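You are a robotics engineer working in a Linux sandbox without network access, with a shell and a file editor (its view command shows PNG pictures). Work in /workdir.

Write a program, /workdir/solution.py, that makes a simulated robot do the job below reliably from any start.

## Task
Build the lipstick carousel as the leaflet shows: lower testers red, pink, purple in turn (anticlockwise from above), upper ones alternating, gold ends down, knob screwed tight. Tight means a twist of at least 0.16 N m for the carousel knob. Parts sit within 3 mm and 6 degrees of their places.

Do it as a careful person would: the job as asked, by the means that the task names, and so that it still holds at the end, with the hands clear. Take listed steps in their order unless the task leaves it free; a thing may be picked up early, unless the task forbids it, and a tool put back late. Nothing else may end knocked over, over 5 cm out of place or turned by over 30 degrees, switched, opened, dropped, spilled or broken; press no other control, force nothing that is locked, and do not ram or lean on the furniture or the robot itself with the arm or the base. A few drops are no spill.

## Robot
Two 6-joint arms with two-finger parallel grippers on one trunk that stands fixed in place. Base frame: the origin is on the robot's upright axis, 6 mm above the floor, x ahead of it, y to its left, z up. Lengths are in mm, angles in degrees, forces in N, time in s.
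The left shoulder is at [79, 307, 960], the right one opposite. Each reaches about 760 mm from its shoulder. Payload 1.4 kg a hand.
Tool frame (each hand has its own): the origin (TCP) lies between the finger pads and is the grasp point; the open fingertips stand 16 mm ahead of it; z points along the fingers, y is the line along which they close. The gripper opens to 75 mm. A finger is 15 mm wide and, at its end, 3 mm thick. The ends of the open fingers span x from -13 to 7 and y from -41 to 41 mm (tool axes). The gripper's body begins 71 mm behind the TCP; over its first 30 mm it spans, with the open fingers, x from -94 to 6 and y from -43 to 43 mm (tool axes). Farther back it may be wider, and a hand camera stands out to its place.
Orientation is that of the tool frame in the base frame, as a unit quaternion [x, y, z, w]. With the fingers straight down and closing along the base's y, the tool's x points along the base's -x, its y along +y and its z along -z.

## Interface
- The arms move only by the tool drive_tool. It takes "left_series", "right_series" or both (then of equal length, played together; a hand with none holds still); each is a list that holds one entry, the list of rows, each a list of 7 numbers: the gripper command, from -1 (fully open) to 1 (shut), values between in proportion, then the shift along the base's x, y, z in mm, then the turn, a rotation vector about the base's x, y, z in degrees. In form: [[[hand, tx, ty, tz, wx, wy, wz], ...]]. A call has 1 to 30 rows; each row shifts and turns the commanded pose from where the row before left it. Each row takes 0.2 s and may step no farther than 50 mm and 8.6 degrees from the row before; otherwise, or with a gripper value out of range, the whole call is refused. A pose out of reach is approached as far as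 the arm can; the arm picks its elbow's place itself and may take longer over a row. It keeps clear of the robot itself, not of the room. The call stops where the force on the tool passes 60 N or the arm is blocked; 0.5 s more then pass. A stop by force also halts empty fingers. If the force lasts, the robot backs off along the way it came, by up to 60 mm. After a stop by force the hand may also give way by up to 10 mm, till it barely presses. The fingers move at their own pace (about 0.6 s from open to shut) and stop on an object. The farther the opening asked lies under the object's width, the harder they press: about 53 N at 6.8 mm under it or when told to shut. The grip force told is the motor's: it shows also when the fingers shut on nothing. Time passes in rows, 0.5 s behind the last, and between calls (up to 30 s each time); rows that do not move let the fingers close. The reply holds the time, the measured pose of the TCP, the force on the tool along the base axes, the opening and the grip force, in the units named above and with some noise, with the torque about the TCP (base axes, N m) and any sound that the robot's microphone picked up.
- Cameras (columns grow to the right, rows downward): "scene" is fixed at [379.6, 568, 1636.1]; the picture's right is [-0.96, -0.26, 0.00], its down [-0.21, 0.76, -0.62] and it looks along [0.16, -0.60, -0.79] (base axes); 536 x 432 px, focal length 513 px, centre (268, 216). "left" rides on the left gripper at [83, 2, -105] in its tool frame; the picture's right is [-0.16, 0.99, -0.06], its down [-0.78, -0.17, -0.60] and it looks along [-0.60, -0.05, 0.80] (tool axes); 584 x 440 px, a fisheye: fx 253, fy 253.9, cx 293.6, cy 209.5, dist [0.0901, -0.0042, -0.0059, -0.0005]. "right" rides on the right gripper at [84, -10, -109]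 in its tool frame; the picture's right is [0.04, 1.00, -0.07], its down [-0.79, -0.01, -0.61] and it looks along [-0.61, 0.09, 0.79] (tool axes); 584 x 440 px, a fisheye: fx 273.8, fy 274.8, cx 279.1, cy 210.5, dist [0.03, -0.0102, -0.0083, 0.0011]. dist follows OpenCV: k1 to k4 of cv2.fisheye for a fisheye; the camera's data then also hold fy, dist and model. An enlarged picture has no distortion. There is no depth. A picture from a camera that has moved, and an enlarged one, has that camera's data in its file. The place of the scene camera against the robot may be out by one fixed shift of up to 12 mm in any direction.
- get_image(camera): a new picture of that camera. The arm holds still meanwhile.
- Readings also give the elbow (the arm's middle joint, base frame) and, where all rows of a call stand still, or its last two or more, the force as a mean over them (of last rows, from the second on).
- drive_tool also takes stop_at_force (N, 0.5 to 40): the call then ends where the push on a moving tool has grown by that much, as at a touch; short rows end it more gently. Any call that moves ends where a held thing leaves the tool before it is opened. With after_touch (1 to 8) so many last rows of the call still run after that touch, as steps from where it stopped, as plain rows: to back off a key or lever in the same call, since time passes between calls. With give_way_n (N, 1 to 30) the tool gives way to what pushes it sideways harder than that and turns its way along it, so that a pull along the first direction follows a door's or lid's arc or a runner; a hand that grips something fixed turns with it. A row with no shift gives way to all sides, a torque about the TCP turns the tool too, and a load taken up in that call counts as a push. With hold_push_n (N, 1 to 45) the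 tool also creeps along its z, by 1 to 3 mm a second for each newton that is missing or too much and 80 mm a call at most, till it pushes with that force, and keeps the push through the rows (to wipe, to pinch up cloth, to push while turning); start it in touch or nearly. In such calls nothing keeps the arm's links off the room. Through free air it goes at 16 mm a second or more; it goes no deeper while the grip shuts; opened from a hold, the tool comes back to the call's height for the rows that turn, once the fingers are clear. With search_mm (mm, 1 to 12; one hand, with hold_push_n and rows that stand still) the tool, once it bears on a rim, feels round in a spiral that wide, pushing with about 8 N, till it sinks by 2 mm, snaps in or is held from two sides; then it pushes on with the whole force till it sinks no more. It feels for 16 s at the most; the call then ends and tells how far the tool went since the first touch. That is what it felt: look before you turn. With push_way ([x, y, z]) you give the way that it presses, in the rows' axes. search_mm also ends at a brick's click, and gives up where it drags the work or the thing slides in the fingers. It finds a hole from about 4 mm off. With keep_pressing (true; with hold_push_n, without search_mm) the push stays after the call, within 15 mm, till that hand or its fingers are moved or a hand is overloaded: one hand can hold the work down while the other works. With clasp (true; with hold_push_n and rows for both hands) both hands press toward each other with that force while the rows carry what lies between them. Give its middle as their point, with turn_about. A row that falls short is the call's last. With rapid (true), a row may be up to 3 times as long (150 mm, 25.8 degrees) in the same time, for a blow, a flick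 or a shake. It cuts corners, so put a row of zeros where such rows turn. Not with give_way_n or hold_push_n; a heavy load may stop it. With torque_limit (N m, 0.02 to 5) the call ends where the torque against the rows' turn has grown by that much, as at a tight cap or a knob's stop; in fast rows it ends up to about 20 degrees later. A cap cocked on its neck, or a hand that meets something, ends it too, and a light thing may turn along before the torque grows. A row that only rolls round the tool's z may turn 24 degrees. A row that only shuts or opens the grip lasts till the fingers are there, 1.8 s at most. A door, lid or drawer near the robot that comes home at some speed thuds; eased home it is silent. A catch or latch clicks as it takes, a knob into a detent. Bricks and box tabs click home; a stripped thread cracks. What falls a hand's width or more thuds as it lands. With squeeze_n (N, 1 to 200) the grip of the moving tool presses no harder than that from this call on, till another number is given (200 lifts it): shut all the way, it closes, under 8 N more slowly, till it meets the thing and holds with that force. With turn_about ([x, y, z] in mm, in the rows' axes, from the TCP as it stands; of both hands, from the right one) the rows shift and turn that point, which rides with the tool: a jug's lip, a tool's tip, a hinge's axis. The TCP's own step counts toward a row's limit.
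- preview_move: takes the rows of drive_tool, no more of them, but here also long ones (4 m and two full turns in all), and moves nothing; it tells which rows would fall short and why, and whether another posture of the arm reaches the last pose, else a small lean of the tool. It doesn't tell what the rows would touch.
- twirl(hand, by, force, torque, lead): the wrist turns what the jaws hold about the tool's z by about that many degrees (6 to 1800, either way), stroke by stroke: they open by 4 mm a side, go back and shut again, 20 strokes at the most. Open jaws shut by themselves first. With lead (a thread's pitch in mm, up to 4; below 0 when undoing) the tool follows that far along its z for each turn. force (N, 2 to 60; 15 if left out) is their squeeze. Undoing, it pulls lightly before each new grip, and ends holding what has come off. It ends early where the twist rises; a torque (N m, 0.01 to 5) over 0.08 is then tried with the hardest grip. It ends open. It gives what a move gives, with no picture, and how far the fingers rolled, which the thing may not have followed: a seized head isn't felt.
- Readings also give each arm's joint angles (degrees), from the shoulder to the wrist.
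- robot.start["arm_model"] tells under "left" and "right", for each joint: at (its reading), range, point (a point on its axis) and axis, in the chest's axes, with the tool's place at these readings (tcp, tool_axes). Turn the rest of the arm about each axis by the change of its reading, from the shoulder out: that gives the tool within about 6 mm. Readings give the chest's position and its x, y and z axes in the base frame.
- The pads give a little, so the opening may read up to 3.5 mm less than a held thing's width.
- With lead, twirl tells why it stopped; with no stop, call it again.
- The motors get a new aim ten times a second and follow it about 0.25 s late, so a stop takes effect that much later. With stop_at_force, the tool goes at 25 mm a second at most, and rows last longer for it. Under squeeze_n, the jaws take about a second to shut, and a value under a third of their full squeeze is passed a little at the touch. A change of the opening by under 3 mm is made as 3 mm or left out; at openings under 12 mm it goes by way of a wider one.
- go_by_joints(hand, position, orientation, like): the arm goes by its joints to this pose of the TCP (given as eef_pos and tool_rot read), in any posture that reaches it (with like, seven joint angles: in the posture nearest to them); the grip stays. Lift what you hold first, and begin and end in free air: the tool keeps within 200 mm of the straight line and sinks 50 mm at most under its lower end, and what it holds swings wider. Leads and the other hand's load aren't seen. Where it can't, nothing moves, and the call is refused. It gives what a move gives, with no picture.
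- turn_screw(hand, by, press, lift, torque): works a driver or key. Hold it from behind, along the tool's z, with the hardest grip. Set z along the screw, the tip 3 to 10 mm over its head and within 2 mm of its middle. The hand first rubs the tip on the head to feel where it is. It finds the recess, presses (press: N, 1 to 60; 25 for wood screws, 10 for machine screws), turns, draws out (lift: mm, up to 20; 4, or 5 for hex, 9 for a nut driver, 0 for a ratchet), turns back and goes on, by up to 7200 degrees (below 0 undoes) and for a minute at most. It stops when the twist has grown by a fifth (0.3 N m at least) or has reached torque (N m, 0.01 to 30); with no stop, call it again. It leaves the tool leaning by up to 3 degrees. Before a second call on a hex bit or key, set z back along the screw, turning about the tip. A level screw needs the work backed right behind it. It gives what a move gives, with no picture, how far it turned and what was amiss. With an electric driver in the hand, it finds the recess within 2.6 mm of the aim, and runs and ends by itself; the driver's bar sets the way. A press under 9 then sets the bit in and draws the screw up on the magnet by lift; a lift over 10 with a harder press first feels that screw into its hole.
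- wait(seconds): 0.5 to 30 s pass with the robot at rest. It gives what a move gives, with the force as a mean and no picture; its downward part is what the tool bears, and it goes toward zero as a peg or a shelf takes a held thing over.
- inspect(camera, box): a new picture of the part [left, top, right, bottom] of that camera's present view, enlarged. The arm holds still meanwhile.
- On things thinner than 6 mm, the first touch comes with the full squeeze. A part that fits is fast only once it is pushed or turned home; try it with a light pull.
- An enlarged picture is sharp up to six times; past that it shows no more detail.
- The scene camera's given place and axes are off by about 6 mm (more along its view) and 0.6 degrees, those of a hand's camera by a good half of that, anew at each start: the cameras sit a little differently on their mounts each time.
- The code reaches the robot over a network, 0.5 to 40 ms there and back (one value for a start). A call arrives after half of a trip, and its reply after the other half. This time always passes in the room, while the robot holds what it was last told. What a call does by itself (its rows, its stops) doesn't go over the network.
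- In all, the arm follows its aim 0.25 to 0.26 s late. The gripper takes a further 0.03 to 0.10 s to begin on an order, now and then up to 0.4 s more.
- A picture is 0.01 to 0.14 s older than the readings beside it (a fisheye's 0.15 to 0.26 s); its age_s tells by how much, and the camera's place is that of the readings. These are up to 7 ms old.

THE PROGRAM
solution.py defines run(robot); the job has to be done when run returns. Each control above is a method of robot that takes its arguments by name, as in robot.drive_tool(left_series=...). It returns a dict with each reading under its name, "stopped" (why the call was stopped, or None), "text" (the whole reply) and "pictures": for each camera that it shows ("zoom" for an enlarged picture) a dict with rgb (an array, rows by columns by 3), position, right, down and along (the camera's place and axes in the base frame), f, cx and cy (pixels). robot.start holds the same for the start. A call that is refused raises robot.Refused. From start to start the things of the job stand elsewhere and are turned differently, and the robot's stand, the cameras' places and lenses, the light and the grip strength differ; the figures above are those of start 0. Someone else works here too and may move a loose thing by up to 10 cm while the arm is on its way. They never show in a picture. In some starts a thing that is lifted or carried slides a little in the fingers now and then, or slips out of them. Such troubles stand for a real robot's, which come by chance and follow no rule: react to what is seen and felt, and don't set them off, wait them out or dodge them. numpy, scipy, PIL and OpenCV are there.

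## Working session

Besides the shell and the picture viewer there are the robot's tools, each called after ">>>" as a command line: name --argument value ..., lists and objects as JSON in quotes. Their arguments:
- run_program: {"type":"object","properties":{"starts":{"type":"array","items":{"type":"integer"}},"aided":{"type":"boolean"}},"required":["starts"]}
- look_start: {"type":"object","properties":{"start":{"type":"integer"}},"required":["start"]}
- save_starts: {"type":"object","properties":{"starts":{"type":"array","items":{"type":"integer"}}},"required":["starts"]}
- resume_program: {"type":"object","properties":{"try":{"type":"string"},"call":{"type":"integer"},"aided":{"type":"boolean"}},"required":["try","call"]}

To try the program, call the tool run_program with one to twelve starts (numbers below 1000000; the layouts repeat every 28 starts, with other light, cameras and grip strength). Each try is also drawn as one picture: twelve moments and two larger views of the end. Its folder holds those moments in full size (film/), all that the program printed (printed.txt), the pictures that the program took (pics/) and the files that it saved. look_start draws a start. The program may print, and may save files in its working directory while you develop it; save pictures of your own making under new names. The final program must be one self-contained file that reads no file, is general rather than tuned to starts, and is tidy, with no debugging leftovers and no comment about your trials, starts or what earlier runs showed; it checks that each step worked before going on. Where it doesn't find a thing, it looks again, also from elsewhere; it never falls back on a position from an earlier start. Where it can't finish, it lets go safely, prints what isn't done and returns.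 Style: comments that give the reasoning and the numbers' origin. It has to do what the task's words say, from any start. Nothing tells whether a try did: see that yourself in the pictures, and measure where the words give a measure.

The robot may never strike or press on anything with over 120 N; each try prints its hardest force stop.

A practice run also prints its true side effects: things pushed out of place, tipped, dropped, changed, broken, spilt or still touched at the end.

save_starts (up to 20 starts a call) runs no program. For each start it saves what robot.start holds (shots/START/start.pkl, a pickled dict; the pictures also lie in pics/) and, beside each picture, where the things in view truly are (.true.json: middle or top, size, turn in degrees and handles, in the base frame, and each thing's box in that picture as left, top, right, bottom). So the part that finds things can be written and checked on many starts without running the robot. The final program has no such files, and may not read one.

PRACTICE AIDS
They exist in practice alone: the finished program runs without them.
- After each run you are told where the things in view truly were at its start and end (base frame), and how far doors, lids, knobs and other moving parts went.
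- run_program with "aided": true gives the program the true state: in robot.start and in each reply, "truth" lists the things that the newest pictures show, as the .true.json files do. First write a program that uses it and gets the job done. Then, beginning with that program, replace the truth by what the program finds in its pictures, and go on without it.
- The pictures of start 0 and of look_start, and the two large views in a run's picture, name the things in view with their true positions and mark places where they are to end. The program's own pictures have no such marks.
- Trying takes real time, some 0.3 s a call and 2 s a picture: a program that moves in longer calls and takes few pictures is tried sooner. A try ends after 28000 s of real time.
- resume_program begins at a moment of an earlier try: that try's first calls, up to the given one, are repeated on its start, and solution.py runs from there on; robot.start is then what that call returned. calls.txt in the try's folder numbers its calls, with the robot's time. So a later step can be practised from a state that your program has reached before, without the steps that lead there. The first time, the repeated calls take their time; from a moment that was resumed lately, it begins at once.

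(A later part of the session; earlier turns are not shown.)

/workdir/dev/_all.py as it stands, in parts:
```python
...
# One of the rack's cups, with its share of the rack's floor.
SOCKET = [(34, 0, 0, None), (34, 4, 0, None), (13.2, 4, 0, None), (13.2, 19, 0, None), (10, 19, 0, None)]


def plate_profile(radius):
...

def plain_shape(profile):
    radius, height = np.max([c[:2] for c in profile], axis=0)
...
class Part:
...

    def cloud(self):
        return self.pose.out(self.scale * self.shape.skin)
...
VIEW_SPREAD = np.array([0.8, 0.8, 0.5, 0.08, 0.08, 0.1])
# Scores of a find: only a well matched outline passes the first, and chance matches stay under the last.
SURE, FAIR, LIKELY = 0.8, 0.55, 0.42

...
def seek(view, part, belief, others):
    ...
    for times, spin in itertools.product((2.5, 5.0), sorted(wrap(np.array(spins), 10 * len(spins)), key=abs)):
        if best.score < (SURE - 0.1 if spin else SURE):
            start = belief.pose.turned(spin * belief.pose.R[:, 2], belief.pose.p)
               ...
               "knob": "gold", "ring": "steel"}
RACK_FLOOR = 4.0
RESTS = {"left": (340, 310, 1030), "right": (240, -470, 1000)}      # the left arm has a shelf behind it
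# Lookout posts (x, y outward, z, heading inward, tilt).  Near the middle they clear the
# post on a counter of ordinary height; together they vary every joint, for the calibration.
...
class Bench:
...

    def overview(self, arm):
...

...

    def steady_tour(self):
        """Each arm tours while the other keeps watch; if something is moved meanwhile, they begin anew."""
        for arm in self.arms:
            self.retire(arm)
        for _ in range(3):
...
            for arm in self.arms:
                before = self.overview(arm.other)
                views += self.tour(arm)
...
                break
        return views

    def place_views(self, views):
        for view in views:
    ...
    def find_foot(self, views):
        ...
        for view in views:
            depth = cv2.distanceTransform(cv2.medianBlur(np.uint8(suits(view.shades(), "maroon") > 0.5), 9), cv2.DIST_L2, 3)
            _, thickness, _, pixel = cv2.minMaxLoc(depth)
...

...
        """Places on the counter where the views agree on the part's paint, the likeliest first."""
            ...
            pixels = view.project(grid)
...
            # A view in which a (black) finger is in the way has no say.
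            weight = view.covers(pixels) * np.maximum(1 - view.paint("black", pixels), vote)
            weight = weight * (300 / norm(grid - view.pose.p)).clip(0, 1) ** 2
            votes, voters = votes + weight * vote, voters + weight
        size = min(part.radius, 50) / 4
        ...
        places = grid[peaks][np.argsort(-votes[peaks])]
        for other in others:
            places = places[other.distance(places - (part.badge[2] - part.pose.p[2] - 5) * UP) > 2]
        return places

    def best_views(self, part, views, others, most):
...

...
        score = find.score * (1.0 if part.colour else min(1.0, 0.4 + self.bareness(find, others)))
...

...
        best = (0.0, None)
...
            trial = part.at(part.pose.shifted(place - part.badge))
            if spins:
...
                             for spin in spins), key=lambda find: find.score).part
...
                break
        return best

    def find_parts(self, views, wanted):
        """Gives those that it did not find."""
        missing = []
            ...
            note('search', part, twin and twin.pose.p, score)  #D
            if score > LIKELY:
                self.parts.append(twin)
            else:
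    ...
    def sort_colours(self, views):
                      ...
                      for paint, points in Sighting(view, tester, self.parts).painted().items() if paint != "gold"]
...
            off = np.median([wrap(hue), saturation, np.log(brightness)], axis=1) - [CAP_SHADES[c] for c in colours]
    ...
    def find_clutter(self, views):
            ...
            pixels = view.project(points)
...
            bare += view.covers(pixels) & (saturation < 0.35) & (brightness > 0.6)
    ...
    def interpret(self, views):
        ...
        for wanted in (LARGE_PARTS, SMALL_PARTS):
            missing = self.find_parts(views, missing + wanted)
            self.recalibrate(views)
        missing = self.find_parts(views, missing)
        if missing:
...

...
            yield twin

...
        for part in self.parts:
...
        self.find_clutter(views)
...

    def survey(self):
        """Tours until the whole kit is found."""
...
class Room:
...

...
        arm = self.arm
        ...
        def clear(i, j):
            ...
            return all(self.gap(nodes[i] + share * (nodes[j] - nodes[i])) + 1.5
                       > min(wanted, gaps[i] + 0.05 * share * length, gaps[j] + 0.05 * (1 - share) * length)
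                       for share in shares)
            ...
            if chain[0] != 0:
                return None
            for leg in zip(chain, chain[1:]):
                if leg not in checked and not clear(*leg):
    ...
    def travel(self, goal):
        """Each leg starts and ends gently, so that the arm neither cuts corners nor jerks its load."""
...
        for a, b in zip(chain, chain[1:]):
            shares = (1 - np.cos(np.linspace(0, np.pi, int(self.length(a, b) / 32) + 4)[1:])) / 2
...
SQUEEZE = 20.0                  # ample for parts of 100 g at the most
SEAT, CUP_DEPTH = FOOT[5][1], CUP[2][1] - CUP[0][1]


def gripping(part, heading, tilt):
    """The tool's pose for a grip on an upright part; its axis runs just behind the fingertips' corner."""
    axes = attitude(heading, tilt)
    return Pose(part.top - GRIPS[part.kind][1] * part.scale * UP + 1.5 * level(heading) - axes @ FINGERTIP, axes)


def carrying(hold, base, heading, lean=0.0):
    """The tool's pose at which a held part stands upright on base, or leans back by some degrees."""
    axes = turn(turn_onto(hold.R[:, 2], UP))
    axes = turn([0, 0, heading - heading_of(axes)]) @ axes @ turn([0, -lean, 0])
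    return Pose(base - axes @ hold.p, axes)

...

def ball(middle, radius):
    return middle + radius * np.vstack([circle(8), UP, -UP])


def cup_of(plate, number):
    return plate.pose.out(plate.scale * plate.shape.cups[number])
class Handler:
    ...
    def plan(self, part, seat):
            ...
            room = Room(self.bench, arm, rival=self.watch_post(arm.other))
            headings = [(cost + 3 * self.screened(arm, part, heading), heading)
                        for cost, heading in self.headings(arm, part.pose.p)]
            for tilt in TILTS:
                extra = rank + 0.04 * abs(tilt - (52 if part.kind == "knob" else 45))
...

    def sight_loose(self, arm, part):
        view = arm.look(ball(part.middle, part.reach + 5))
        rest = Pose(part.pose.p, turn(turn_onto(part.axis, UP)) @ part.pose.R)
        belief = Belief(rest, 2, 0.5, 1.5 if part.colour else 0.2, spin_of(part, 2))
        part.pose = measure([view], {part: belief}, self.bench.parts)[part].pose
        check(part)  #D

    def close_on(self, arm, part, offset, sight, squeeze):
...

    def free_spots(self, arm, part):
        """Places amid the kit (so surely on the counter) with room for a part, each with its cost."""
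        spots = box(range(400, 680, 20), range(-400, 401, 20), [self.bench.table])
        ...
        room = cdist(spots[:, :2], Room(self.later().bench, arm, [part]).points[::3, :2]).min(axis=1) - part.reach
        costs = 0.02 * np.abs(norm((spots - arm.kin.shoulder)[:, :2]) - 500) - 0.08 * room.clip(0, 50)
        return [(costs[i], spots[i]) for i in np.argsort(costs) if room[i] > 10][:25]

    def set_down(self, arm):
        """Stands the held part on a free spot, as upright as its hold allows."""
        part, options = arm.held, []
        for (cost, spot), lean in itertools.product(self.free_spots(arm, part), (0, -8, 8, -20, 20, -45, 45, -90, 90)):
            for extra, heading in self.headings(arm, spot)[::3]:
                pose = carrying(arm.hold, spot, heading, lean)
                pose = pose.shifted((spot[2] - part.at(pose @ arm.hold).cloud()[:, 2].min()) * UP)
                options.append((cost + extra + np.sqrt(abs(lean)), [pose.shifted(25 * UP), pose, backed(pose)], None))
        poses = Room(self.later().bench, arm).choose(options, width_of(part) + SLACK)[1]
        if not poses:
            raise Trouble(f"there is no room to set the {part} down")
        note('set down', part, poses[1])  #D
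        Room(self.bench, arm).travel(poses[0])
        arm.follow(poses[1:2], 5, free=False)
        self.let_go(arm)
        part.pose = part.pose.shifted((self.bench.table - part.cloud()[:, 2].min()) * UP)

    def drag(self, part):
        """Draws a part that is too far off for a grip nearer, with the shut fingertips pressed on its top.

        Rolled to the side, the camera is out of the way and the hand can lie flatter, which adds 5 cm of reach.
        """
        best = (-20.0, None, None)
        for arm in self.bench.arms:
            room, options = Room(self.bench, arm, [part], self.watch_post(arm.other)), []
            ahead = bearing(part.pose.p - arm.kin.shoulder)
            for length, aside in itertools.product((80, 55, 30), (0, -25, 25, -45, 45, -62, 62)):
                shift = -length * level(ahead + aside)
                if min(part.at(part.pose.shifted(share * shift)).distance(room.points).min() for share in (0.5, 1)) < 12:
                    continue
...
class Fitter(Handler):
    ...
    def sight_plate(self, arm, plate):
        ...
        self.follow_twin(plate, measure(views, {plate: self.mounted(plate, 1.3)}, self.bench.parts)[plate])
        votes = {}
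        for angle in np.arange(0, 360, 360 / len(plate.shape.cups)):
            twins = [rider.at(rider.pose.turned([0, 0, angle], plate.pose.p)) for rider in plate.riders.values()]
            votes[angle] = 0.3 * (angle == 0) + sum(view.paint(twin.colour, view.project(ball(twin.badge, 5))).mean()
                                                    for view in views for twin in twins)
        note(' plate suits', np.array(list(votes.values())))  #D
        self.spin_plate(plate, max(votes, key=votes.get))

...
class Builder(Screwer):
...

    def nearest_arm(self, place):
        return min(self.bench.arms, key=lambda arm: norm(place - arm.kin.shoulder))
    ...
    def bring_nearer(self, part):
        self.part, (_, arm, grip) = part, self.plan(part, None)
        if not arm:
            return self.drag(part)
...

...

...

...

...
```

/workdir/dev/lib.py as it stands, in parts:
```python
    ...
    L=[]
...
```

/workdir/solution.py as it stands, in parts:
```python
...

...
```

```bash
cd /workdir/dev && grep -c "def suits" ../src/30_vision.py; python - <<'E'
from ed import *
# ---- lean views
sub('30','''        self.dx = cv2.Sobel(smooth, -1, 1, 0, scale=0.125)
        self.dy = cv2.Sobel(smooth, -1, 0, 1, scale=0.125)
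''','''        dx, dy = cv2.Sobel(smooth, -1, 1, 0, scale=0.125), cv2.Sobel(smooth, -1, 0, 1, scale=0.125)
        self.slopes = np.int16(128 * dx), np.int16(128 * dy)
''','dx, dy = self.dx * self.boost, self.dy * self.boost','dx, dy = dx * self.boost, dy * self.boost',
'self._hsv, self._paints = None, {}','self._shades = None',
'enumerate((self.view.dx, self.view.dy))) / 3','enumerate(self.view.slopes)) / (3 * 128)',
'view.pick(view.paint(paint), pixels[:, span])','view.paint(paint, pixels[:, span])',
'''class View:
''','''def suits(shades, paint):
    """How well shades (hue, saturation, brightness) suit a paint, from 0 to 1."""
    hue, width, (s0, s1), (v0, v1) = PAINTS[paint]
    h, s, v = (np.float32(shades[..., k]) for k in range(3))
    return (np.clip(2 - np.abs(wrap(h - hue)) / width, 0, 1) * np.clip(1 + np.minimum(s - s0, s1 - s) / 0.06, 0, 1)
            * np.clip(1 + np.minimum(v - v0, v1 - v) / 0.15, 0, 1))


class View:
''')
cut('30','    def hsv(self):','    def sees(','''    def shades(self):
        """Hue, saturation and brightness, all relative to the picture's grey things, and the look of steel."""
        if self._shades is None:
            rgb = cv2.GaussianBlur(self.rgb.astype(np.float32), (0, 0), 0.9) * self.gains.astype(np.float32)
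            hsv = cv2.cvtColor(rgb + 1, cv2.COLOR_RGB2HSV)
            sample = hsv[::6, ::6].reshape(-1, 3)
            grey = sample[(sample[:, 1] < 0.2) & (sample[:, 2] > 60), 2]
            hsv[..., 2] /= np.median(grey) if len(grey) > 100 else 140
            # Steel has the counter's grey, but mirrors light and shade.
            sheen = cv2.GaussianBlur(np.abs(cv2.Laplacian(hsv[..., 2], -1)), (0, 0), 2.5)
            steel = cv2.GaussianBlur(suits(hsv, "steel"), (0, 0), 2) * np.clip(sheen / 0.02 - 0.7, 0, 1)
            self._shades = np.float16(np.dstack([hsv, steel]))
        return self._shades

    def paint(self, name, pixels):
        shades = self.pick(self.shades(), pixels)
        return shades[..., 3] if name == "steel" else suits(shades, name)

''')
sub('60','view.paint("maroon") > 0.5','suits(view.shades(), "maroon") > 0.5',
'''            suits = view.pick(view.paint(paint), pixels)
''','''            vote = view.paint(paint, pixels)
''','1 - view.pick(view.paint("black"), pixels), suits)','1 - view.paint("black", pixels), vote)','weight * suits,','weight * vote,',
'view.hsv()','view.shades()','hue, saturation, brightness = np.vstack(shades or [[0, 0, 1]]).T','hue, saturation, brightness = np.vstack(shades or [[0, 0, 1]]).T[:3]',
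'_, saturation, brightness = view.pick(view.shades(), pixels).T','saturation, brightness = view.pick(view.shades(), pixels).T[1:3]')
sub('80','suits = {}','votes = {}','suits[angle] =','votes[angle] =','view.pick(view.paint(twin.colour), view.project(ball(twin.badge, 5)))','view.paint(twin.colour, view.project(ball(twin.badge, 5)))',
'list(suits.values())','list(votes.values())','max(suits, key=suits.get)','max(votes, key=votes.get)')
# ---- overview
cut('60','    def overview(self, arm):','    def place_views','''    def overview(self, arm):
        """A hand's whole picture, with the grain smoothed away."""
        return cv2.GaussianBlur(np.float32(self.robot.get_image(camera=arm.side)["pictures"][arm.side]["rgb"]), (0, 0), 1.5)

    def change(self, arm, before):
        """How much the counter has changed since a resting hand's overview; the hand may have crept by a pixel."""
        pixels = np.float32([arm.fisheye(box(range(400, 780, 4), range(-440, 441, 4), [self.table + 10]))])
        now, then, high, low = (cv2.remap(image, pixels, None, cv2.INTER_LINEAR)[0] for image in
                                (self.overview(arm), before, cv2.dilate(before, None), cv2.erode(before, None)))
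        now, scale = now / np.median(now, axis=0), np.median(then, axis=0)
        return np.maximum(now - high / scale, low / scale - now).max()

    def steady_tour(self):
        """Each arm tours while the other keeps watch; if something is moved meanwhile, they begin anew."""
        for arm in self.arms:
            self.retire(arm)
        for _ in range(3):
            views, changes = [], []
            for arm in self.arms:
                before = self.overview(arm.other)
                views += self.tour(arm)
                changes.append(self.change(arm.other, before))
            note('overview change', changes)  #D
            if max(changes) < 0.17:       # the grain makes up to 0.1 of the counter's brightness
                break
        return views

''')
# ---- search
cut('60','    def search(self','    def find_parts','''    def rate(self, part, views, others):
        """Seeks a part about where it is thought to be; gives the score, and a twin at the pose found."""
        find = Find(self.best_views(part, views, others, 3), part, resting(part, 2.0), others)
        score = find.score * (1.0 if part.colour else min(1.0, 0.4 + self.bareness(find, others)))
        note('  candidate', part, find.part.middle, find.part.lean, find.score, score)  #D
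        return score * all(other.distance(find.part.middle[None])[0] > 5 for other in others), find.part

    def search(self, part, views, others, most=20):
        """Rates the likeliest places on the counter for a part with the lean and the height that it has."""
        best = (0.0, None)
        spins = range(0, 360, 30) if part.fallen else range(0, 360 // len(part.shape.cups), 15) if len(part.shape.cups) else ()
        for rank, place in enumerate(self.likely_places(part, views, others)[:most]):
            trial = part.at(part.pose.shifted(place - part.badge))
            if spins:
                chosen = self.best_views(trial, views, others, 1 + part.fallen)
                trial = max((Find(chosen, part, resting(trial.at(trial.pose.turned([0, 0, spin], place)), 4.0), others)
                             for spin in spins), key=lambda find: find.score).part
            best = max(best, self.rate(trial, views, others), key=lambda rating: rating[0])
            if best[0] > (SURE - 0.1 if rank < 5 else FAIR):      # wide pictures are too coarse for more
                break
        return best

''')
sub('60','def likely_places(self, part, views, others, most):','def likely_places(self, part, views, others):','        return places[:most]\n','        return places\n',
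'places[other.distance(places - part.badge + part.pose.p + 5 * part.axis) > 2]','places[other.distance(places - (part.badge[2] - part.pose.p[2] - 5) * UP) > 2]')
cut('60','    def find_again(','    def survey(','''    def stances(self, part, floors):
        """Twins of a part in the ways in which it may have come to rest on floors of these heights."""
        leans = (0,) if part.radius > part.height else (0, 90, 50)
        for lean, floor in itertools.product(leans, floors):
            twin = part.at(Pose([0, 0, floor + part.radius * np.sin(np.radians(lean))], turn([lean, 0, 0])))
            twin.sunk = -1.0
            if floor > self.table and part.colour:      # in a cup, or across the cups
                twin.sunk = -1.0 if lean else 16.0
                twin.pose = twin.pose.shifted(10.0 * (lean == 90) * UP)
            yield twin

    def find_again(self, loose, views, floors):
        """Checks on the loose parts, and seeks those that were moved or have fallen; gives those not found."""
        fixed = [part for part in self.parts if part.kind != "socket"]
        ratings = {part: self.rate(part, views, [other for other in fixed if other is not part]) for part in loose}
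        astray = [part for part in loose if ratings[part][0] < FAIR]
        others, racked = [part for part in fixed if part not in astray], [part for part in loose if part.sunk > 0]
        for part in astray:
            for twin in self.stances(part, floors):
                if ratings[part][0] < SURE - 0.1:
                    ratings[part] = max(ratings[part], self.search(twin, views, others, 3 if twin.fallen else 20),
                                        key=lambda rating: rating[0])
            note('again', part, ratings[part][0], ratings[part][1].middle, ratings[part][1].axis)  #D
            check(ratings[part][1])  #D
            others.append(ratings[part][1])
        shifts = [ratings[part][1].pose.p - part.pose.p for part in racked if ratings[part][1].sunk > 0]
        for part in self.parts:
            if part.kind == "socket" and shifts:        # the rack goes with its testers
                part.pose = part.pose.shifted(np.median(shifts, axis=0) * [1, 1, 0])
            elif part in loose and ratings[part][0] > LIKELY:
                part.pose, part.sunk = ratings[part][1].pose, ratings[part][1].sunk
        self.find_clutter(views)
        return [part for part in loose if ratings[part][0] <= LIKELY]

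''')
sub('30','''def adjust(sightings''','''def resting(part, doubt):
    """A belief about a loose part; the testers have some play in their rack, and what has fallen may lie askew."""
    if part.fallen:
        return Belief(part.pose, 1.5 * doubt, doubt, 2.5 * doubt, spin_of(part, 2 * doubt), part.badge)
    upright = Pose(part.pose.p, turn(turn_onto(part.axis, UP)) @ part.pose.R)
    return Belief(upright, 2 * doubt, min(0.5 * doubt, 0.8), 1.5 / doubt if part.colour else 0.2, spin_of(part, 1.5 * doubt))


def adjust(sightings''')
sub('20','''    def cloud(self):''','''    @property
    def fallen(self):
        return self.lean > 12

    def cloud(self):''')
# ---- routes
sub('70','''    def route(self, goal):
        """The shortest clear chain of postures to a pose, by way of places above and behind both ends."""''',
'''    def route(self, goal, wanted):
        """The shortest chain of postures to a pose with that gap, by way of places above and behind both ends."""''',
'> min(AMPLE, gaps[i]','> min(wanted, gaps[i]','''                raise Trouble(f"the {arm.side} arm has no clear way")
''','''                return None
''','''        chain, postures = self.route(goal), []
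''','''        chain, postures = self.route(goal, AMPLE) or self.route(goal, ENOUGH + 2), []
        if not chain:
            raise Trouble(f"the {self.arm.side} arm has no clear way")
''')
E
ls -d ../runs/008*; cat > t9.py <<'E'
from lib import *
import re,resource
for run in sys.argv[1:]:
    S._LOG[0]=open(f'/tmp/s{run}.txt','w')
    t0=time.time();st,B,V=survey_views(run,18)
    try: B.interpret(V)
    except Trouble as e: print(e)
    L=open(f'/tmp/s{run}.txt').read()
    sc=sorted((float(m[1]),m[0]) for m in re.findall(r'search (\D+) \[.*\] ([\d.]+)',L))
    print(run,compare(B,st['truth']).split('stretch')[1],'t',round(time.time()-t0),len(B.clutter),(B.clutter[:,2].max(initial=0)-B.table).round(),sc[:2],resource.getrusage(0).ru_maxrss//1000,flush=True)
    del V,B
E
python - <<'E'
from ed import *
sub('/workdir/dev/lib.py','def load(run):','def load(run,most=99):',"+'/rec*.pkl')):","+'/rec*.pkl'))[:most]:",'    st,L=load(run)\n','    st,L=load(run,1 if n==18 else 99)\n')
E
(python t9.py 026_start{67,68,69,70,71,73,74,75,76,77} > /tmp/a.txt 2>&1 & python t9.py 026_start{78,79} 025_start{57,59,60,62,63,64,65,66} >/tmp/b.txt 2>&1; wait; cat /tmp/a.txt /tmp/b.txt)
```

```text
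0
../runs/008_start28
../runs/008_start29
../runs/008_start30
../runs/008_start33
../runs/008_start37
../runs/008_start44
../runs/008_start52
../runs/008_start54
026_start67  0.9998 res [0.43 0.46 0.44] MISS [] t 23 106 21.0 [(0.57, 'ring'), (0.6, 'red tester')] 355
026_start68  0.9996 res [0.44 0.41 0.63] MISS [] t 25 20 14.0 [(0.55, 'red tester'), (0.63, 'small plate')] 357
026_start69  0.9991 res [0.51 0.49 0.57] MISS [] t 23 203 42.0 [(0.57, 'red tester'), (0.6, 'pink tester')] 360
026_start70  1.0009 res [0.71 0.44 0.52] MISS [] t 23 31 21.0 [(0.56, 'red tester'), (0.58, 'ring')] 368
026_start71  1.0000 res [0.7  0.89 0.77] MISS [] t 23 33 21.0 [(0.56, 'ring'), (0.57, 'large plate')] 372
026_start73  0.9992 res [0.6  0.87 0.64] MISS [] t 24 112 21.0 [(0.46, 'ring'), (0.62, 'small plate')] 382
026_start74  0.9984 res [0.49 0.94 0.5 ] MISS [] t 24 57 14.0 [(0.54, 'ring'), (0.64, 'red tester')] 382
026_start75  0.9980 res [0.39 0.57 0.5 ] MISS [] t 25 15 35.0 [(0.57, 'pink tester'), (0.61, 'pink tester')] 382
026_start76  0.9989 res [0.29 0.34 0.42] MISS [] t 22 76 28.0 [(0.64, 'ring'), (0.65, 'spacer')] 390
026_start77  1.0007 res [0.45 0.42 0.38] MISS [] t 23 54 21.0 [(0.59, 'red tester'), (0.66, 'ring')] 390
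026_start78  1.0002 res [0.5  0.35 0.62] MISS [] t 22 175 35.0 [(0.61, 'ring'), (0.66, 'red tester')] 350
026_start79  1.0003 res [0.37 0.64 0.49] MISS [] t 23 158 63.0 [(0.58, 'ring'), (0.66, 'small plate')] 371
025_start57  1.0016 res [0.35 0.4  0.51] MISS [] t 21 48 28.0 [(0.65, 'ring'), (0.67, 'large plate')] 374
025_start59  0.9982 res [0.99 1.37 0.58] MISS [] t 28 57 21.0 [(0.46, 'ring'), (0.47, 'large plate')] 374
025_start60  1.0009 res [0.6  0.36 0.36] MISS [] t 20 82 21.0 [(0.63, 'orange tester'), (0.66, 'pink tester')] 380
025_start62  1.0029 res [0.58 0.9  0.77] MISS [] t 23 110 49.0 [(0.55, 'ring'), (0.65, 'red tester')] 380
025_start63  1.0034 res [0.37 0.32 0.53] MISS [] t 24 97 21.0 [(0.64, 'large plate'), (0.65, 'pink tester')] 380
025_start64  0.9993 res [0.26 0.31 0.42] MISS [] t 24 116 28.0 [(0.65, 'pink tester'), (0.66, 'large plate')] 380
025_start65  0.9999 res [0.52 0.37 0.62] MISS [] t 23 57 21.0 [(0.56, 'ring'), (0.59, 'large plate')] 380
025_start66  1.0000 res [0.74 0.42 0.41] MISS [] t 24 85 21.0 [(0.58, 'ring'), (0.6, 'red tester')] 380
```

```bash
cd /workdir/dev && python - <<'E'
from ed import *
sub('60','''    def find_parts(self, views, wanted):
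        """Gives those that it did not find."""''','''    def find_parts(self, views, wanted, least):
        """Gives those that it did not find with that score."""''','''            if score > LIKELY:
                self.parts.append(twin)''','''            if score > least:
                self.parts.append(twin)''',
'missing = self.find_parts(views, missing + wanted)','missing = self.find_parts(views, missing + wanted, FAIR)',
'missing = self.find_parts(views, missing)','missing = self.find_parts(views, missing, LIKELY)',
'''        for other in others:
            places = places[other''','''        places = places[cdist(places[:, :2], [arm.kin.shoulder[:2] for arm in self.arms]).min(axis=1) < REACH]
        for other in others:
            places = places[other''','RACK_FLOOR = 4.0\n','RACK_FLOOR = 4.0\nREACH = 785.0       # on the counter, no fingertip gets farther from its shoulder\n')
sub('30','''        return shades[..., 3] if name == "steel" else suits(shades, name)''','''        if name == "cap":       # of whatever colour
            return np.max([suits(shades, colour) for colour in CAP_COLOURS], axis=0)
        return shades[..., 3] if name == "steel" else suits(shades, name)''')
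E
(python t9.py 026_start{73,74} > /tmp/a.txt 2>&1 & python t9.py 025_start{59,62} >/tmp/b.txt 2>&1; wait; cat /tmp/a.txt /tmp/b.txt); grep -E "calib|search (ring|large)" /tmp/s026_start73.txt /tmp/s025_start59.txt | cut -c1-150
cat > t45.py <<'E'
from lib import *
b=restore('/workdir/runs/026_start79/ck_525.pkl');B=b.bench;a=B.right
print(a.kin.limits)
for t in (-36,-30,-24,0,25):
  print('tilt',t)
  for r in (330,380,430,480,530,580,630):
    p=a.kin.shoulder*[1,1,0]+[r,0,B.table+16]
    print(r,''.join('#' if a.posture_for(Pose(p,attitude(h,t)))[1]<.3 and a.posture_for(backed(Pose(p,attitude(h,t))))[1]<.3 else '.' for h in range(-150,151,10)))
E
python t45.py
```

```text
026_start73  0.9992 res [0.57 0.75 0.65] MISS [] t 28 112 21.0 [(0.45, 'ring'), (0.46, 'ring')] 350
026_start74  0.9984 res [0.49 0.93 0.52] MISS [] t 27 57 14.0 [(0.53, 'ring'), (0.54, 'ring')] 374
025_start59  0.9987 res [1.02 1.26 0.55] MISS [] t 37 58 21.0 [(0.46, 'ring'), (0.47, 'large plate')] 353
025_start62  1.0029 res [0.58 0.9  0.77] MISS [] t 24 110 49.0 [(0.55, 'ring'), (0.65, 'red tester')] 363
/tmp/s026_start73.txt: calib 16 [2.63 0.56 0.66 0.42 1.07 0.97] 0.78 104.75 746.30
/tmp/s026_start73.txt: calib 17 [0.32 0.46 0.27 0.10 0.09 0.04] 0.82 104.96 750.59
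/tmp/s026_start73.txt: search large plate [479.87 172.41 751.92] 0.76
/tmp/s026_start73.txt: calib 47 [0.28 0.39 0.19 0.03 0.02 0.07] 0.75 105.03 750.36
/tmp/s026_start73.txt: search ring [621.73 344.83 749.85] 0.67
/tmp/s026_start73.txt: search ring [730.31 52.01 750.66] 0.46
/tmp/s026_start73.txt: calib 83 [0.33 0.42 0.22 0.04 0.02 0.07] 0.78 105.16 750.55
/tmp/s026_start73.txt: search ring [730.44 51.40 750.91] 0.45
/tmp/s025_start59.txt: calib 17 [0.50 0.29 0.97 0.37 0.39 0.06] 0.85 100.16 744.21
/tmp/s025_start59.txt: calib 16 [0.16 0.29 0.21 0.04 0.04 0.03] 0.87 100.23 745.26
/tmp/s025_start59.txt: search large plate [669.51 178.66 744.35] 0.47
/tmp/s025_start59.txt: calib 31 [0.19 0.51 0.16 0.08 0.03 0.07] 0.78 100.22 742.76
/tmp/s025_start59.txt: search large plate [671.26 177.41 742.12] 0.48
/tmp/s025_start59.txt: search ring [636.75 274.51 742.78] 0.55
/tmp/s025_start59.txt: search ring [665.32 -54.78 741.79] 0.46
/tmp/s025_start59.txt: calib 57 [0.32 0.48 0.62 0.08 0.05 0.05] 0.81 100.66 743.00
/tmp/s025_start59.txt: search large plate [672.25 177.50 742.18] 0.48
/tmp/s025_start59.txt: search ring [665.30 -53.97 741.97] 0.47
[[-148.  173.]
 [ -88.  118.]
 [   2.  175.]
 [ -88.   88.]
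 [   2.  178.]
 [-118.  118.]]
tilt -36
330 ..#########.........#########..
380 ..#######.............######...
430 ..######...............#####...
480 ..#####.................####...
530 ...###....................##...
580 ...#.......................#...
630 ...............................
tilt -30
330 ..###########.....##########...
380 ..########...........#######...
430 ..#######.............######...
480 ..#####.................####...
530 ...###...................###...
580 ...#.......................#...
630 ...............................
tilt -24
330 ..##########################...
380 ..##########.......#########...
430 ..########............######...
480 ..######...............#####...
530 ...###...................###...
580 ...#...........................
630 ...............................
tilt 0
330 ...########################....
380 ...########################....
430 ...########################....
480 ...########################....
530 ...###...................##....
580 ...............................
630 ...............................
tilt 25
330 ....######################.....
380 ....######################.....
430 ....######################.....
480 ....######################.....
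530 .......#################.......
580 ...........#########...........
630 ...............................
```

```bash
cd /workdir/dev && grep -E "candidate ring \[(730|665)|candidate large plate \[67" /tmp/s026_start73.txt /tmp/s025_start59.txt | cut -c1-150; grep "candidate ring" /tmp/s026_start73.txt /tmp/s025_start59.txt | awk '$NF>0.33' | cut -c1-120 | head; cat > t46.py <<'E'
from lib import *
S._LOG[0]=False
ims=[]
for run,kinds in (('026_start73',['ring']),('025_start59',['ring','large plate'])):
    st,B,V=survey_views(run,18);B.interpret(V)
    for k in kinds:
        p=[p for p in B.parts if p.kind==k][-1];o=[q for q in B.parts if q is not p]
        vs=B.best_views(p,V,o,6)
        f=Find(vs[:3],p,resting(p,2.0),o);print(run,k,f.edges,f.fit,f.paints,f.score,B.bareness(f,o),[round(Find([v],p,resting(p,2.0),o).score,2) for v in vs],[V.index(v) for v in vs])
        for s in f.sightings:
            im=draw(s.view,f.sightings,'',3);c=(s.view.size-1-s.view.project(p.middle))*3;h=int(s.view.f*p.reach/norm(p.middle-s.view.pose.p)*3*1.5)
            ims.append(cv2.resize(cv2.getRectSubPix(im,(2*h,2*h),tuple(map(float,c))),(330,330),interpolation=cv2.INTER_AREA))
mont(ims,3)
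E
python t46.py
```

```text
/tmp/s026_start73.txt:   candidate ring [730.31 52.01 755.39] 0.03 0.46 0.46
/tmp/s026_start73.txt:   candidate ring [730.31 52.01 755.39] 0.03 0.46 0.46
/tmp/s026_start73.txt:   candidate ring [730.44 51.40 755.64] 0.03 0.45 0.45
/tmp/s025_start59.txt:   candidate large plate [671.27 177.40 760.16] 0.05 0.48 0.48
/tmp/s025_start59.txt:   candidate ring [665.31 -54.78 746.30] 0.02 0.46 0.46
/tmp/s025_start59.txt:   candidate ring [665.31 -54.78 746.30] 0.02 0.46 0.46
/tmp/s025_start59.txt:   candidate large plate [672.26 177.49 760.30] 0.05 0.48 0.48
/tmp/s025_start59.txt:   candidate ring [665.29 -53.97 746.50] 0.02 0.47 0.47
/tmp/s026_start73.txt:   candidate ring [730.31 52.01 755.39] 0.03 0.46 0.46
/tmp/s026_start73.txt:   candidate ring [621.73 344.83 754.57] 0.05 0.67 0.67
/tmp/s026_start73.txt:   candidate ring [730.31 52.01 755.39] 0.03 0.46 0.46
/tmp/s026_start73.txt:   candidate ring [410.49 -337.15 754.73] 0.01 0.40 0.40
/tmp/s026_start73.txt:   candidate ring [450.28 -147.25 754.99] 0.01 0.38 0.38
/tmp/s026_start73.txt:   candidate ring [514.95 -157.65 754.79] 0.01 0.35 0.35
/tmp/s026_start73.txt:   candidate ring [730.44 51.40 755.64] 0.03 0.45 0.45
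/tmp/s026_start73.txt:   candidate ring [410.55 -337.54 754.82] 0.01 0.39 0.39
/tmp/s026_start73.txt:   candidate ring [449.53 -147.91 755.53] 0.01 0.35 0.35
/tmp/s026_start73.txt:   candidate ring [514.36 -158.67 755.15] 0.01 0.37 0.37
026_start73 ring 0.33789583952578 0.4274194415329624 0.8694985106540555 0.45555378068955593 1.0 [np.float64(0.5), np.float64(0.41), np.float64(0.49), np.float64(0.52), np.float64(0.51), np.float64(0.49)] [8, 7, 3, 4, 2, 1]
025_start59 ring 0.3442842791630819 0.5806452355996821 0.6613052949239667 0.4676918614452475 1.0 [np.float64(0.52), np.float64(0.5), np.float64(0.45), np.float64(0.51), np.float64(0.51), np.float64(0.39)] [17, 16, 12, 13, 8, 11]
025_start59 large plate 0.44526704299100844 0.5116278996827599 0.5 0.48600361859859 1.0 [np.float64(0.53), np.float64(0.49), np.float64(0.38), np.float64(0.56), np.float64(0.47), np.float64(0.45)] [8, 7, 6, 3, 4, 2]
```

View /workdir/dev/a.png

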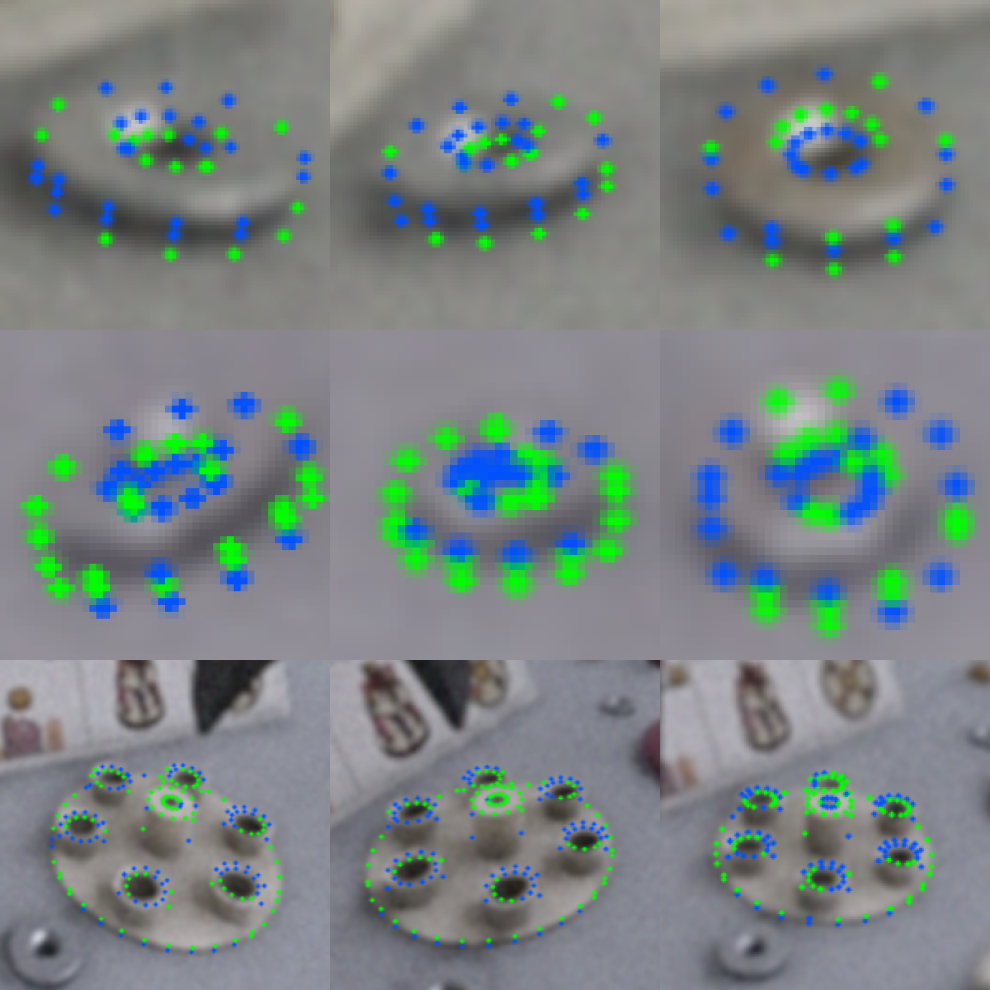

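```bash
cd /workdir/dev && grep -c "def settle" ../src/60_bench.py; python - <<'E'
from ed import *
cut('60','    def search(self','    def sort_colours','''    def search(self, part, views, others, most=20):
        """Rates the likeliest places on the counter for a part with the lean and the height that it has."""
        ratings, cups = [], len(part.shape.cups)
        spins = range(0, 360, 30) if part.fallen else range(0, 360 // cups, 15) if cups else ()
        for place in self.likely_places(part, views, others)[:most]:
            trial = part.at(part.pose.shifted(place - part.badge))
            if spins:
                chosen = self.best_views(trial, views, others, 1 + part.fallen)
                trial = max((Find(chosen, part, resting(trial.at(trial.pose.turned([0, 0, spin], place)), 4.0), others)
                             for spin in spins), key=lambda find: find.score).part
            ratings.append(self.rate(trial, views, others))
            if max(score for score, _ in ratings) > (GOOD if len(ratings) < 6 else FAIR):
                break
        return ratings

    def settle(self, ratings, views, others):
        """The best rated twin, if any is good enough; a doubtful one is looked at again, enlarged."""
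        for score, twin in sorted(ratings, key=lambda rating: -rating[0])[:3]:
            for view in self.best_views(twin, views, others, 1) if 0.3 < score < FAIR else ():
                Room(self, view.arm).travel(view.arm.kin.truth(view.reading))
                closer, twin = self.rate(twin, [view.arm.look(ball(twin.middle, twin.reach + 8))], others)
                note('closer', twin, score, closer)  #D
                score = closer + 0.3 * (score - 0.3)
                self.retire(view.arm)
            if score >= FAIR:
                return twin
        return None

    def find_parts(self, views, wanted):
        """Gives those that it did not find."""
        missing = []
        for kind, colour in wanted:
            part = Part(kind, Pose([0, 0, self.table]), self.scale, colour)
            if colour:
                part.pose, part.sunk = part.pose.shifted(RACK_FLOOR * self.scale * UP), CUP_DEPTH
            twin = self.settle(self.search(part, views, self.parts), views, self.parts)
            note('search', part, twin and twin.pose.p)  #D
            if twin:
                self.parts.append(twin)
            else:
                missing.append((kind, colour and "cap"))
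        return missing

''')
sub('60','missing + wanted, FAIR)','missing + wanted)','missing, LIKELY)','missing)','twin.sunk = -1.0 if lean else 16.0','twin.sunk = -1.0 if lean else CUP_DEPTH')
cut('60','    def find_again(','    def survey(','''    def find_again(self, loose, suspect, views, floors):
        """Checks on the loose parts, and seeks those that were moved or have fallen; gives those not found."""
        others = [part for part in self.parts if part.kind != "socket"]
        ratings = {part: [self.rate(part, views, [other for other in others if other is not part])] for part in loose}
        astray = [part for part in loose if ratings[part][0][0] < (FAIR if part is suspect else LIKELY)]
        others = [part for part in others if part not in astray]
        twins = {part: ratings[part][0][1] for part in loose if part not in astray}
        for part in astray:
            for trial in self.stances(part, floors):
                if max(score for score, _ in ratings[part]) < GOOD:
                    ratings[part] += self.search(trial, views, others, 3 if trial.fallen else 20)
            twin = self.settle(ratings[part], views, others)
            note('again', part, twin and (twin.middle, twin.axis, check(twin)))  #D
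            if twin:
                twins[part] = twin
                others.append(twin)
        shifts = [twin.pose.p - part.pose.p for part, twin in twins.items() if min(part.sunk, twin.sunk) > 0]
        for part in self.parts:
            if part in twins:
                part.pose, part.sunk = twins[part].pose, twins[part].sunk
            elif part.kind == "socket" and shifts:        # the rack goes with its testers
                part.pose = part.pose.shifted(np.median(shifts, axis=0) * [1, 1, 0])
        self.find_clutter(views)
        return [part for part in loose if part not in twins]

''')
sub('30','''# Scores of a find: only a well matched outline passes the first, and chance matches stay under the last.
SURE, FAIR, LIKELY = 0.8, 0.55, 0.42''','''# Scores of a find: a well matched outline passes the first in a close picture and the second
# in a wide one; chance matches stay under the last.
SURE, GOOD, FAIR, LIKELY = 0.8, 0.7, 0.55, 0.42''','(SURE - 0.1 if spin else SURE)','(GOOD if spin else SURE)')
sub('80','''SEAT, CUP_DEPTH = FOOT[5][1], CUP[2][1] - CUP[0][1]
''','','''def ball(middle, radius):
    return middle + radius * np.vstack([circle(8), UP, -UP])


''','')
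sub('20','''(10, 19, 0, None)]
''','''(10, 19, 0, None)]
SEAT, CUP_DEPTH = FOOT[5][1], CUP[2][1] - CUP[0][1]
''','''def plain_shape''','''def ball(middle, radius):
    return middle + radius * np.vstack([circle(8), UP, -UP])


def plain_shape''')
cut('80','def gripping(','def carrying(','''def gripping(part, heading, tilt):
    """The tool's pose for a grip on a part's head; its axis runs just behind the fingertips' corner.

    For a fallen part, heading and tilt are those that the hand has once it has stood the part up.
    """
    axes = attitude(heading, tilt)
    pose = Pose(part.top - GRIPS[part.kind][1] * part.scale * UP + 1.5 * level(heading) - axes @ FINGERTIP, axes)
    return pose.turned(turn_onto(UP, part.axis), part.top) if part.fallen else pose


''')
sub('20','return self.lean > 12','return self.axis[2] < 0.978     # by over 12 degrees')
sub('80','''            headings = [(cost + 3 * self.screened(arm, part, heading), heading)
                        for cost, heading in self.headings(arm, part.pose.p)]
''','''            headings = [(cost + 3 * self.screened(arm, part, heading), heading) for cost, heading
                        in self.headings(arm, arm.kin.shoulder + part.axis if part.fallen else part.pose.p)]
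''','''    def sight_loose(self, arm, part):
        view = arm.look(ball(part.middle, part.reach + 5))
        rest = Pose(part.pose.p, turn(turn_onto(part.axis, UP)) @ part.pose.R)
        belief = Belief(rest, 2, 0.5, 1.5 if part.colour else 0.2, spin_of(part, 2))
        part.pose = measure([view], {part: belief}, self.bench.parts)[part].pose
        check(part)  #D
''','''    def plan_waist(self, part):
        """The best (worth, arm, grip) across the middle of a fallen part, from whichever end."""
        best = (-20.0, None, None)
        for arm in self.bench.arms:
            options = []
            for end, roll, tilt in itertools.product((0, 180), (0, -12, 12, -24, 24, -34, 34), range(-20, 51, 10)):
                axes = turn(roll * part.axis) @ attitude(bearing(part.axis) + end, tilt)
                grip = Pose(part.middle - axes @ [0.5, 0, 12.5], axes)
                options.append((0.1 * abs(roll) + 0.03 * abs(tilt - 20 - self.side), [grip, backed(grip)], None))
            room = Room(self.bench, arm, rival=self.watch_post(arm.other))
            worth, poses, _ = room.choose(options, width_of(part) + SLACK, best[0])
            best = (worth, arm, poses[0]) if poses else best
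        note('waist', part, part.middle, part.axis, best[0], best[1] and best[1].side, best[2])  #D
        return best

    def sight_loose(self, arm, part):
        view = arm.look(ball(part.middle, part.reach + 5))
        part.pose = measure([view], {part: resting(part, 1.0)}, self.bench.parts)[part].pose
        check(part)  #D

    def sight_held(self, arm):
        """Finds a part that may have swung far about the line through the pads."""
        part, pads = arm.held, arm.pose.out([0, 0, 8])
        views = [eye.look(ball(pads, part.reach + 20)) for eye in (arm, arm.other)]
        swung = [part.pose.turned(angle * arm.pose.R[:, 1], pads) for angle in range(-84, 85, 12)]
        find = max((Find(views, part, Belief(pose, 3, 3, 5, spin_of(part, 3), pads), self.bench.parts) for pose in swung),
                   key=lambda find: find.score)
        note('held', part, find.score, find.part.pose.minus(part.pose), show('held', views, find.sightings))  #D
        if find.score > LIKELY:
            part.pose = find.part.pose
            arm.take(part)
''')
cut('80','    def set_down(','    def drag(','''    def set_down(self, arm):
        """Stands the held part on a free spot; if its hold does not allow that, lays it so that a new grip does."""
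        part, options = arm.held, []
        leans = [lean for lean in (0, -8, 8, -20, 20, -45, 45) if abs(lean) < 0.6 * bearing([part.height, 2 * part.radius])]
        for lean in leans + [-90, 90]:
            # The hand can stand a part up only if that lies near, and across the line from the shoulder.
            lying = abs(lean) == 90
            for cost, spot in self.free_spots(arm, part, 400 if lying else 500):
                for swing in (-100, -80, 80, 100) if lying else SWINGS[::3]:
                    pose = carrying(arm.hold, spot, bearing(spot - arm.kin.shoulder) + swing, lean)
                    there = part.at(pose @ arm.hold)
                    pose = pose.shifted(spot - np.r_[there.middle[:2], there.cloud()[:, 2].min()])
                    path = [pose.shifted(25 * UP), pose, backed(pose)]
                    options.append((cost + 0.03 * abs(swing) + np.sqrt(abs(lean)), path, None))
                    if lying:
                        again = gripping(part.at(pose @ arm.hold), bearing(there.axis), 58)
                        options.append((options[-1][0] - 5, path + [backed(again), again], None))
        poses = Room(self.later().bench, arm).choose(options, width_of(part) + SLACK)[1]
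        if not poses:
            raise Trouble(f"there is no room to set the {part} down")
        note('set down', part, poses[1], len(poses))  #D
        Room(self.bench, arm).travel(poses[0])
        arm.follow(poses[1:2], 5, free=False)
        self.let_go(arm)
        rest = unit(part.axis * [1, 1, 0]) if part.lean > 60 else UP
        part.pose = part.pose.turned(turn_onto(part.axis, rest), part.middle)
        part.pose = part.pose.shifted((self.bench.table - part.cloud()[:, 2].min()) * UP)

''')
sub('80','def free_spots(self, arm, part):','def free_spots(self, arm, part, distance):','[:, :2]) - 500)','[:, :2]) - distance)',
'with room for a part, each with its cost."""','with room for a part, best that far from the shoulder."""')
sub('90','''        self.part, (_, arm, grip) = part, self.plan(part, None)
        if not arm:
            return self.drag(part)
''','''        self.part, (_, arm, grip) = part, self.plan(part, None)
        if part.fallen and not arm:
            _, arm, grip = self.plan_waist(part)
        if not arm:
            return self.drag(part)
''','''        if arm.held:
            self.set_down(arm)
            self.sight_loose''','''        if arm.held:
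            self.sight_held(arm)
            self.set_down(arm)
            self.sight_loose''','for _ in range(5):','for _ in range(7):')
cut('90','    def find_stack(','    def build(','''    def find_stack(self, views):
        """The carousel is known by its uppermost disc; with testers on it, that shows poorly anywhere else."""
        bench, disc = self.bench, (self.plates() or [self.foot])[-1]
        others = [part for part in bench.parts if part not in self.stack and part is not self.part]
        here = Find(bench.best_views(disc, views, bench.parts, 3), disc, self.mounted(disc, 2.0), bench.parts)
        ratings = [(here.score, here.part)] + (bench.search(disc, views, others, 3) if here.score < GOOD else [])
        score, twin = max(ratings, key=lambda rating: rating[0])
        note('stack', here.score, score, twin.pose.minus(disc.pose))  #D
        if score > FAIR:
            self.shift_stack(twin.pose.p - disc.pose.p)

    def resurvey(self):
        bench = self.bench
        views = bench.steady_tour()
        self.find_stack(views)
        loose = [part for part in bench.parts if part.kind != "socket" and part not in (*self.stack, self.held())]
        floors = [bench.table, bench.table + RACK_FLOOR * bench.scale] + [cup_of(plate, 0)[2] for plate in self.plates()]
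        if self.part in bench.find_again(loose, self.part, views, floors):
            raise Lost(self.part)

    def slid_home(self, arm, part):
        """Whether a part that left the fingers over its seat has found that by itself."""
        plate = part.colour and self.plates()[-1]
        try:
            self.verify(arm, part, cup_of(plate, self.cup) if plate else self.seat())
        except Lost:
            return False
        if plate:
            plate.riders[self.cup] = part
        return True

    def recover(self, trouble, tries):
        """Gets clear, and finds out how things stand after a trouble."""
        arms, part, lost = self.bench.arms, self.part, getattr(trouble, "part", None)
        worker = self.holder() or min(arms, key=lambda arm: norm(arm.pose.p - (part or self.foot).top))
        self.find_stack([worker.other.look(ball(self.foot.pose.p + 60 * UP, 150))])
        for arm in arms:
            self.withdraw(arm)
        if worker.held:
            self.watch(worker.other)
            self.sight_held(worker)
            if tries % 3 == 2 or isinstance(trouble, BadHold):
                self.set_down(worker)
        elif part and part.kind != "knob" and norm((part.pose.p - self.foot.pose.p)[:2]) < self.foot.radius:
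            if self.slid_home(worker, part):
                return
        if part and not worker.held or lost not in (None, worker.held):
            self.resurvey()
        for plate in self.plates()[-1:] if self.cup is not None or lost else ():
            for arm in arms:
                if not arm.held:
                    self.watch(arm)
            self.sight_plate(worker.other if worker.held else worker, plate)
        if worker.held:
            self.watch(worker.other)

''')
sub('90','''    def nearest_arm(''','''    def held(self):
        return self.holder() and self.holder().held

    def nearest_arm(''','self.part = self.holder() and self.holder().held','self.part = self.held()',
'trouble, tries = new, tries + 1','trouble, tries = new.with_traceback(None), tries + 1')
sub('40','''        self.drive(commands + commands[-1:], **options)
        miss''','''        start = self.command
        try:
            self.drive(commands + commands[-1:], **options)
        except Stopped as stop:
            if free and "left the tool" not in str(stop):       # it has met something, and goes back the way it came
                reached = np.argmin([norm(command.p - self.command.p) for command in commands])
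                self.drive([start, *commands[:reached]][::-1])
            raise
        miss''')
E
sed -n '/def move/,/def follow/p' ../src/40_arm.py; grep -n "^[0-9]*: CHECK" ../runs/026_start68/log.txt | tr '\n' ' ' | sed 's/CHECKPOINT//g'
```

```text
0
    def move(self, postures, free=True, **options):
        """Goes through postures, one a row, leading each joint by its friction and the first by its play."""
        joints, play, half_play = self.reading.joints, self.reading.play, self.kin.errors[PLAY]
        commands, way = [], np.zeros(6)
        for posture in postures:
            wanted = posture[0] - (joints[0] - half_play * play)
            if abs(wanted) > 0.02:      # for less than 0.2 mm, crossing the play is not worth it
                play = np.sign(wanted)
            goal = posture + FIRST_JOINT * half_play * play
            way, joints = np.clip(way + (goal - joints) / 0.04, -1, 1), goal
            commands.append(self.kin.forward(joints + way * FRICTION_LEAD)[0])
        # The last row stands still, so that the next picture (0.25 s old) shows the arm at rest.
        start = self.command
        try:
            self.drive(commands + commands[-1:], **options)
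        except Stopped as stop:
            if free and "left the tool" not in str(stop):       # it has met something, and goes back the way it came
                reached = np.argmin([norm(command.p - self.command.p) for command in commands])
                self.drive([start, *commands[:reached]][::-1])
            raise
        miss = joints - self.reading.joints
        note('  move', self.side, len(postures), self.pose, 'miss', miss, 'F', self.force, 'op', self.opening)  #D
        if free and norm(self.force) > 20 and np.abs(miss).max() > 3:       # more than friction and sag make
            self.drive(commands[::-1])
            raise Stopped(f"the {self.side} arm met something")
        if free:
            # What is missed in free air is sag under a load, or a command that the robot has changed;
            # up to 0.25 degrees it is mostly chance.
            chance = 0.75 * np.clip(miss, -0.5, 0.5)
            self.command = self.kin.forward(self.reading.joints + chance + way * FRICTION_LEAD)[0]

    def follow(self, poses, pace=12.0, **options):
128:86:  112.00 204:118:  181.80 263:143:  216.70 332:173:  250.30 395:199:  277.70 462:232:  313.90 528:265:  351.80 608:303:  390.70 670:329:  417.50 729:356:  456.10 797:385:  489.20 874:417:  523.40 929:442:  553.90 997:476:  593.90 1063:509:  632.20 1143:547:  674.90 1197:571:  705.90 1237:591:  737.00 
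```

```bash
cd /workdir/dev && python - <<'E'
from ed import *
cut('40','        start = self.command\n','        if free:\n            # What is missed','''        commands = [self.command, *commands, commands[-1]]
        try:
            self.drive(commands[1:], **options)
            miss = joints - self.reading.joints
            note('  move', self.side, len(postures), self.pose, 'miss', miss, 'F', self.force, 'op', self.opening)  #D
            if free and norm(self.force) > 20 and np.abs(miss).max() > 3:       # more than friction and sag make
                raise Stopped(f"the {self.side} arm met something")
        except Stopped as stop:
            if free and "left the tool" not in str(stop):       # back the way it came
                here = self.kin.forward(self.reading.joints)[0]
                self.drive(commands[np.argmin([norm(command.p - here.p) for command in commands])::-1])
            raise
''')
E
cat > x_drop.py <<'E'

_pick=Handler.pick;_done=set()
def _dropping(self,arm,part,grip):
    _pick(self,arm,part,grip)
    rng=np.random.default_rng(int(abs(part.pose.p[0])*1000))
    if arm.held and id(part) not in _done:
        _done.add(id(part))
        if rng.random()>(0.4 if part.colour else 0.5): return
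        way=unit((self.foot.pose.p-part.pose.p)*[1,1,0])
        up=rng.uniform(-12,35)
        arm.follow([arm.pose.shifted(up*UP+max(up,0)*0.4*way)])
        arm.grip=float(1-2*(width_of(part)+5)/75)
        arm.drive([arm.command.shifted(k*(8*UP+3*way)) for k in (1,2,3)])
        arm.set_fingers(0)
        note('DROP',part,up+30)
        raise Stopped('the held thing left the tool')
Handler.pick=_dropping
Screwer.tighten=lambda *a:None
E
python t32.py 0 0 9 16 26 && cd .. && dev/build.sh dev/x_drop.py
```

```text
0 7s knob right 108
9 7s ring r741 w-20.0 | ring r741 w-20.0 | DRAG ring w4.4 [-53.  60.] | knob right 60Traceback (most recent call last):
  File "/workdir/dev/t32.py", line 65, in <module>
    if b.step():break
       ~~~~~~^^
  File "/workdir/dev/_all.py", line 2351, in step
    self.clear_behind()
    ~~~~~~~~~~~~~~~~~^^
  File "/workdir/dev/_all.py", line 2298, in clear_behind
    self.bring_nearer(part)
    ~~~~~~~~~~~~~~~~~^^^^^^
  File "/workdir/dev/_all.py", line 2283, in bring_nearer
    self.sight_held(arm)
    ~~~~~~~~~~~~~~~^^^^^
  File "/workdir/dev/_all.py", line 1847, in sight_held
    find = max((Find(views, part, Belief(pose, 3, 3, 5, spin_of(part, 3), pads), self.bench.parts) for pose in swung),
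               key=lambda find: find.score)
  File "/workdir/dev/_all.py", line 1847, in <genexpr>
    find = max((Find(views, part, Belief(pose, 3, 3, 5, spin_of(part, 3), pads), self.bench.parts) for pose in swung),
                ~~~~^^^^^^^^^^^^^^^^^^^^^^^^^^^^^^^^^^^^^^^^^^^^^^^^^^^^^^^^^^^^^^^^^^^^^^^^^^^^^^
  File "/workdir/dev/_all.py", line 884, in __init__
    view.pose = view.expected
                ^^^^^^^^^^^^^
AttributeError: 'int' object has no attribute 'expected'
```

```bash
cd /workdir/dev && sed -i 's/^Handler.sight_loose=lambda/Handler.sight_held=Handler.sight_loose=lambda/' t32.py && python t32.py 0 16 26 && cd .. && dev/build.sh dev/x_drop.py && python -m pyflakes solution.py 2>&1 | head; rm -rf runs/02[23]_*
```

```text
16 9s SET drum [ 656. -129.] | knob right 60
26 8s SET drum [530. 378.] | knob right 84
2564 solution.py
python3.13: No module named pyflakes
```

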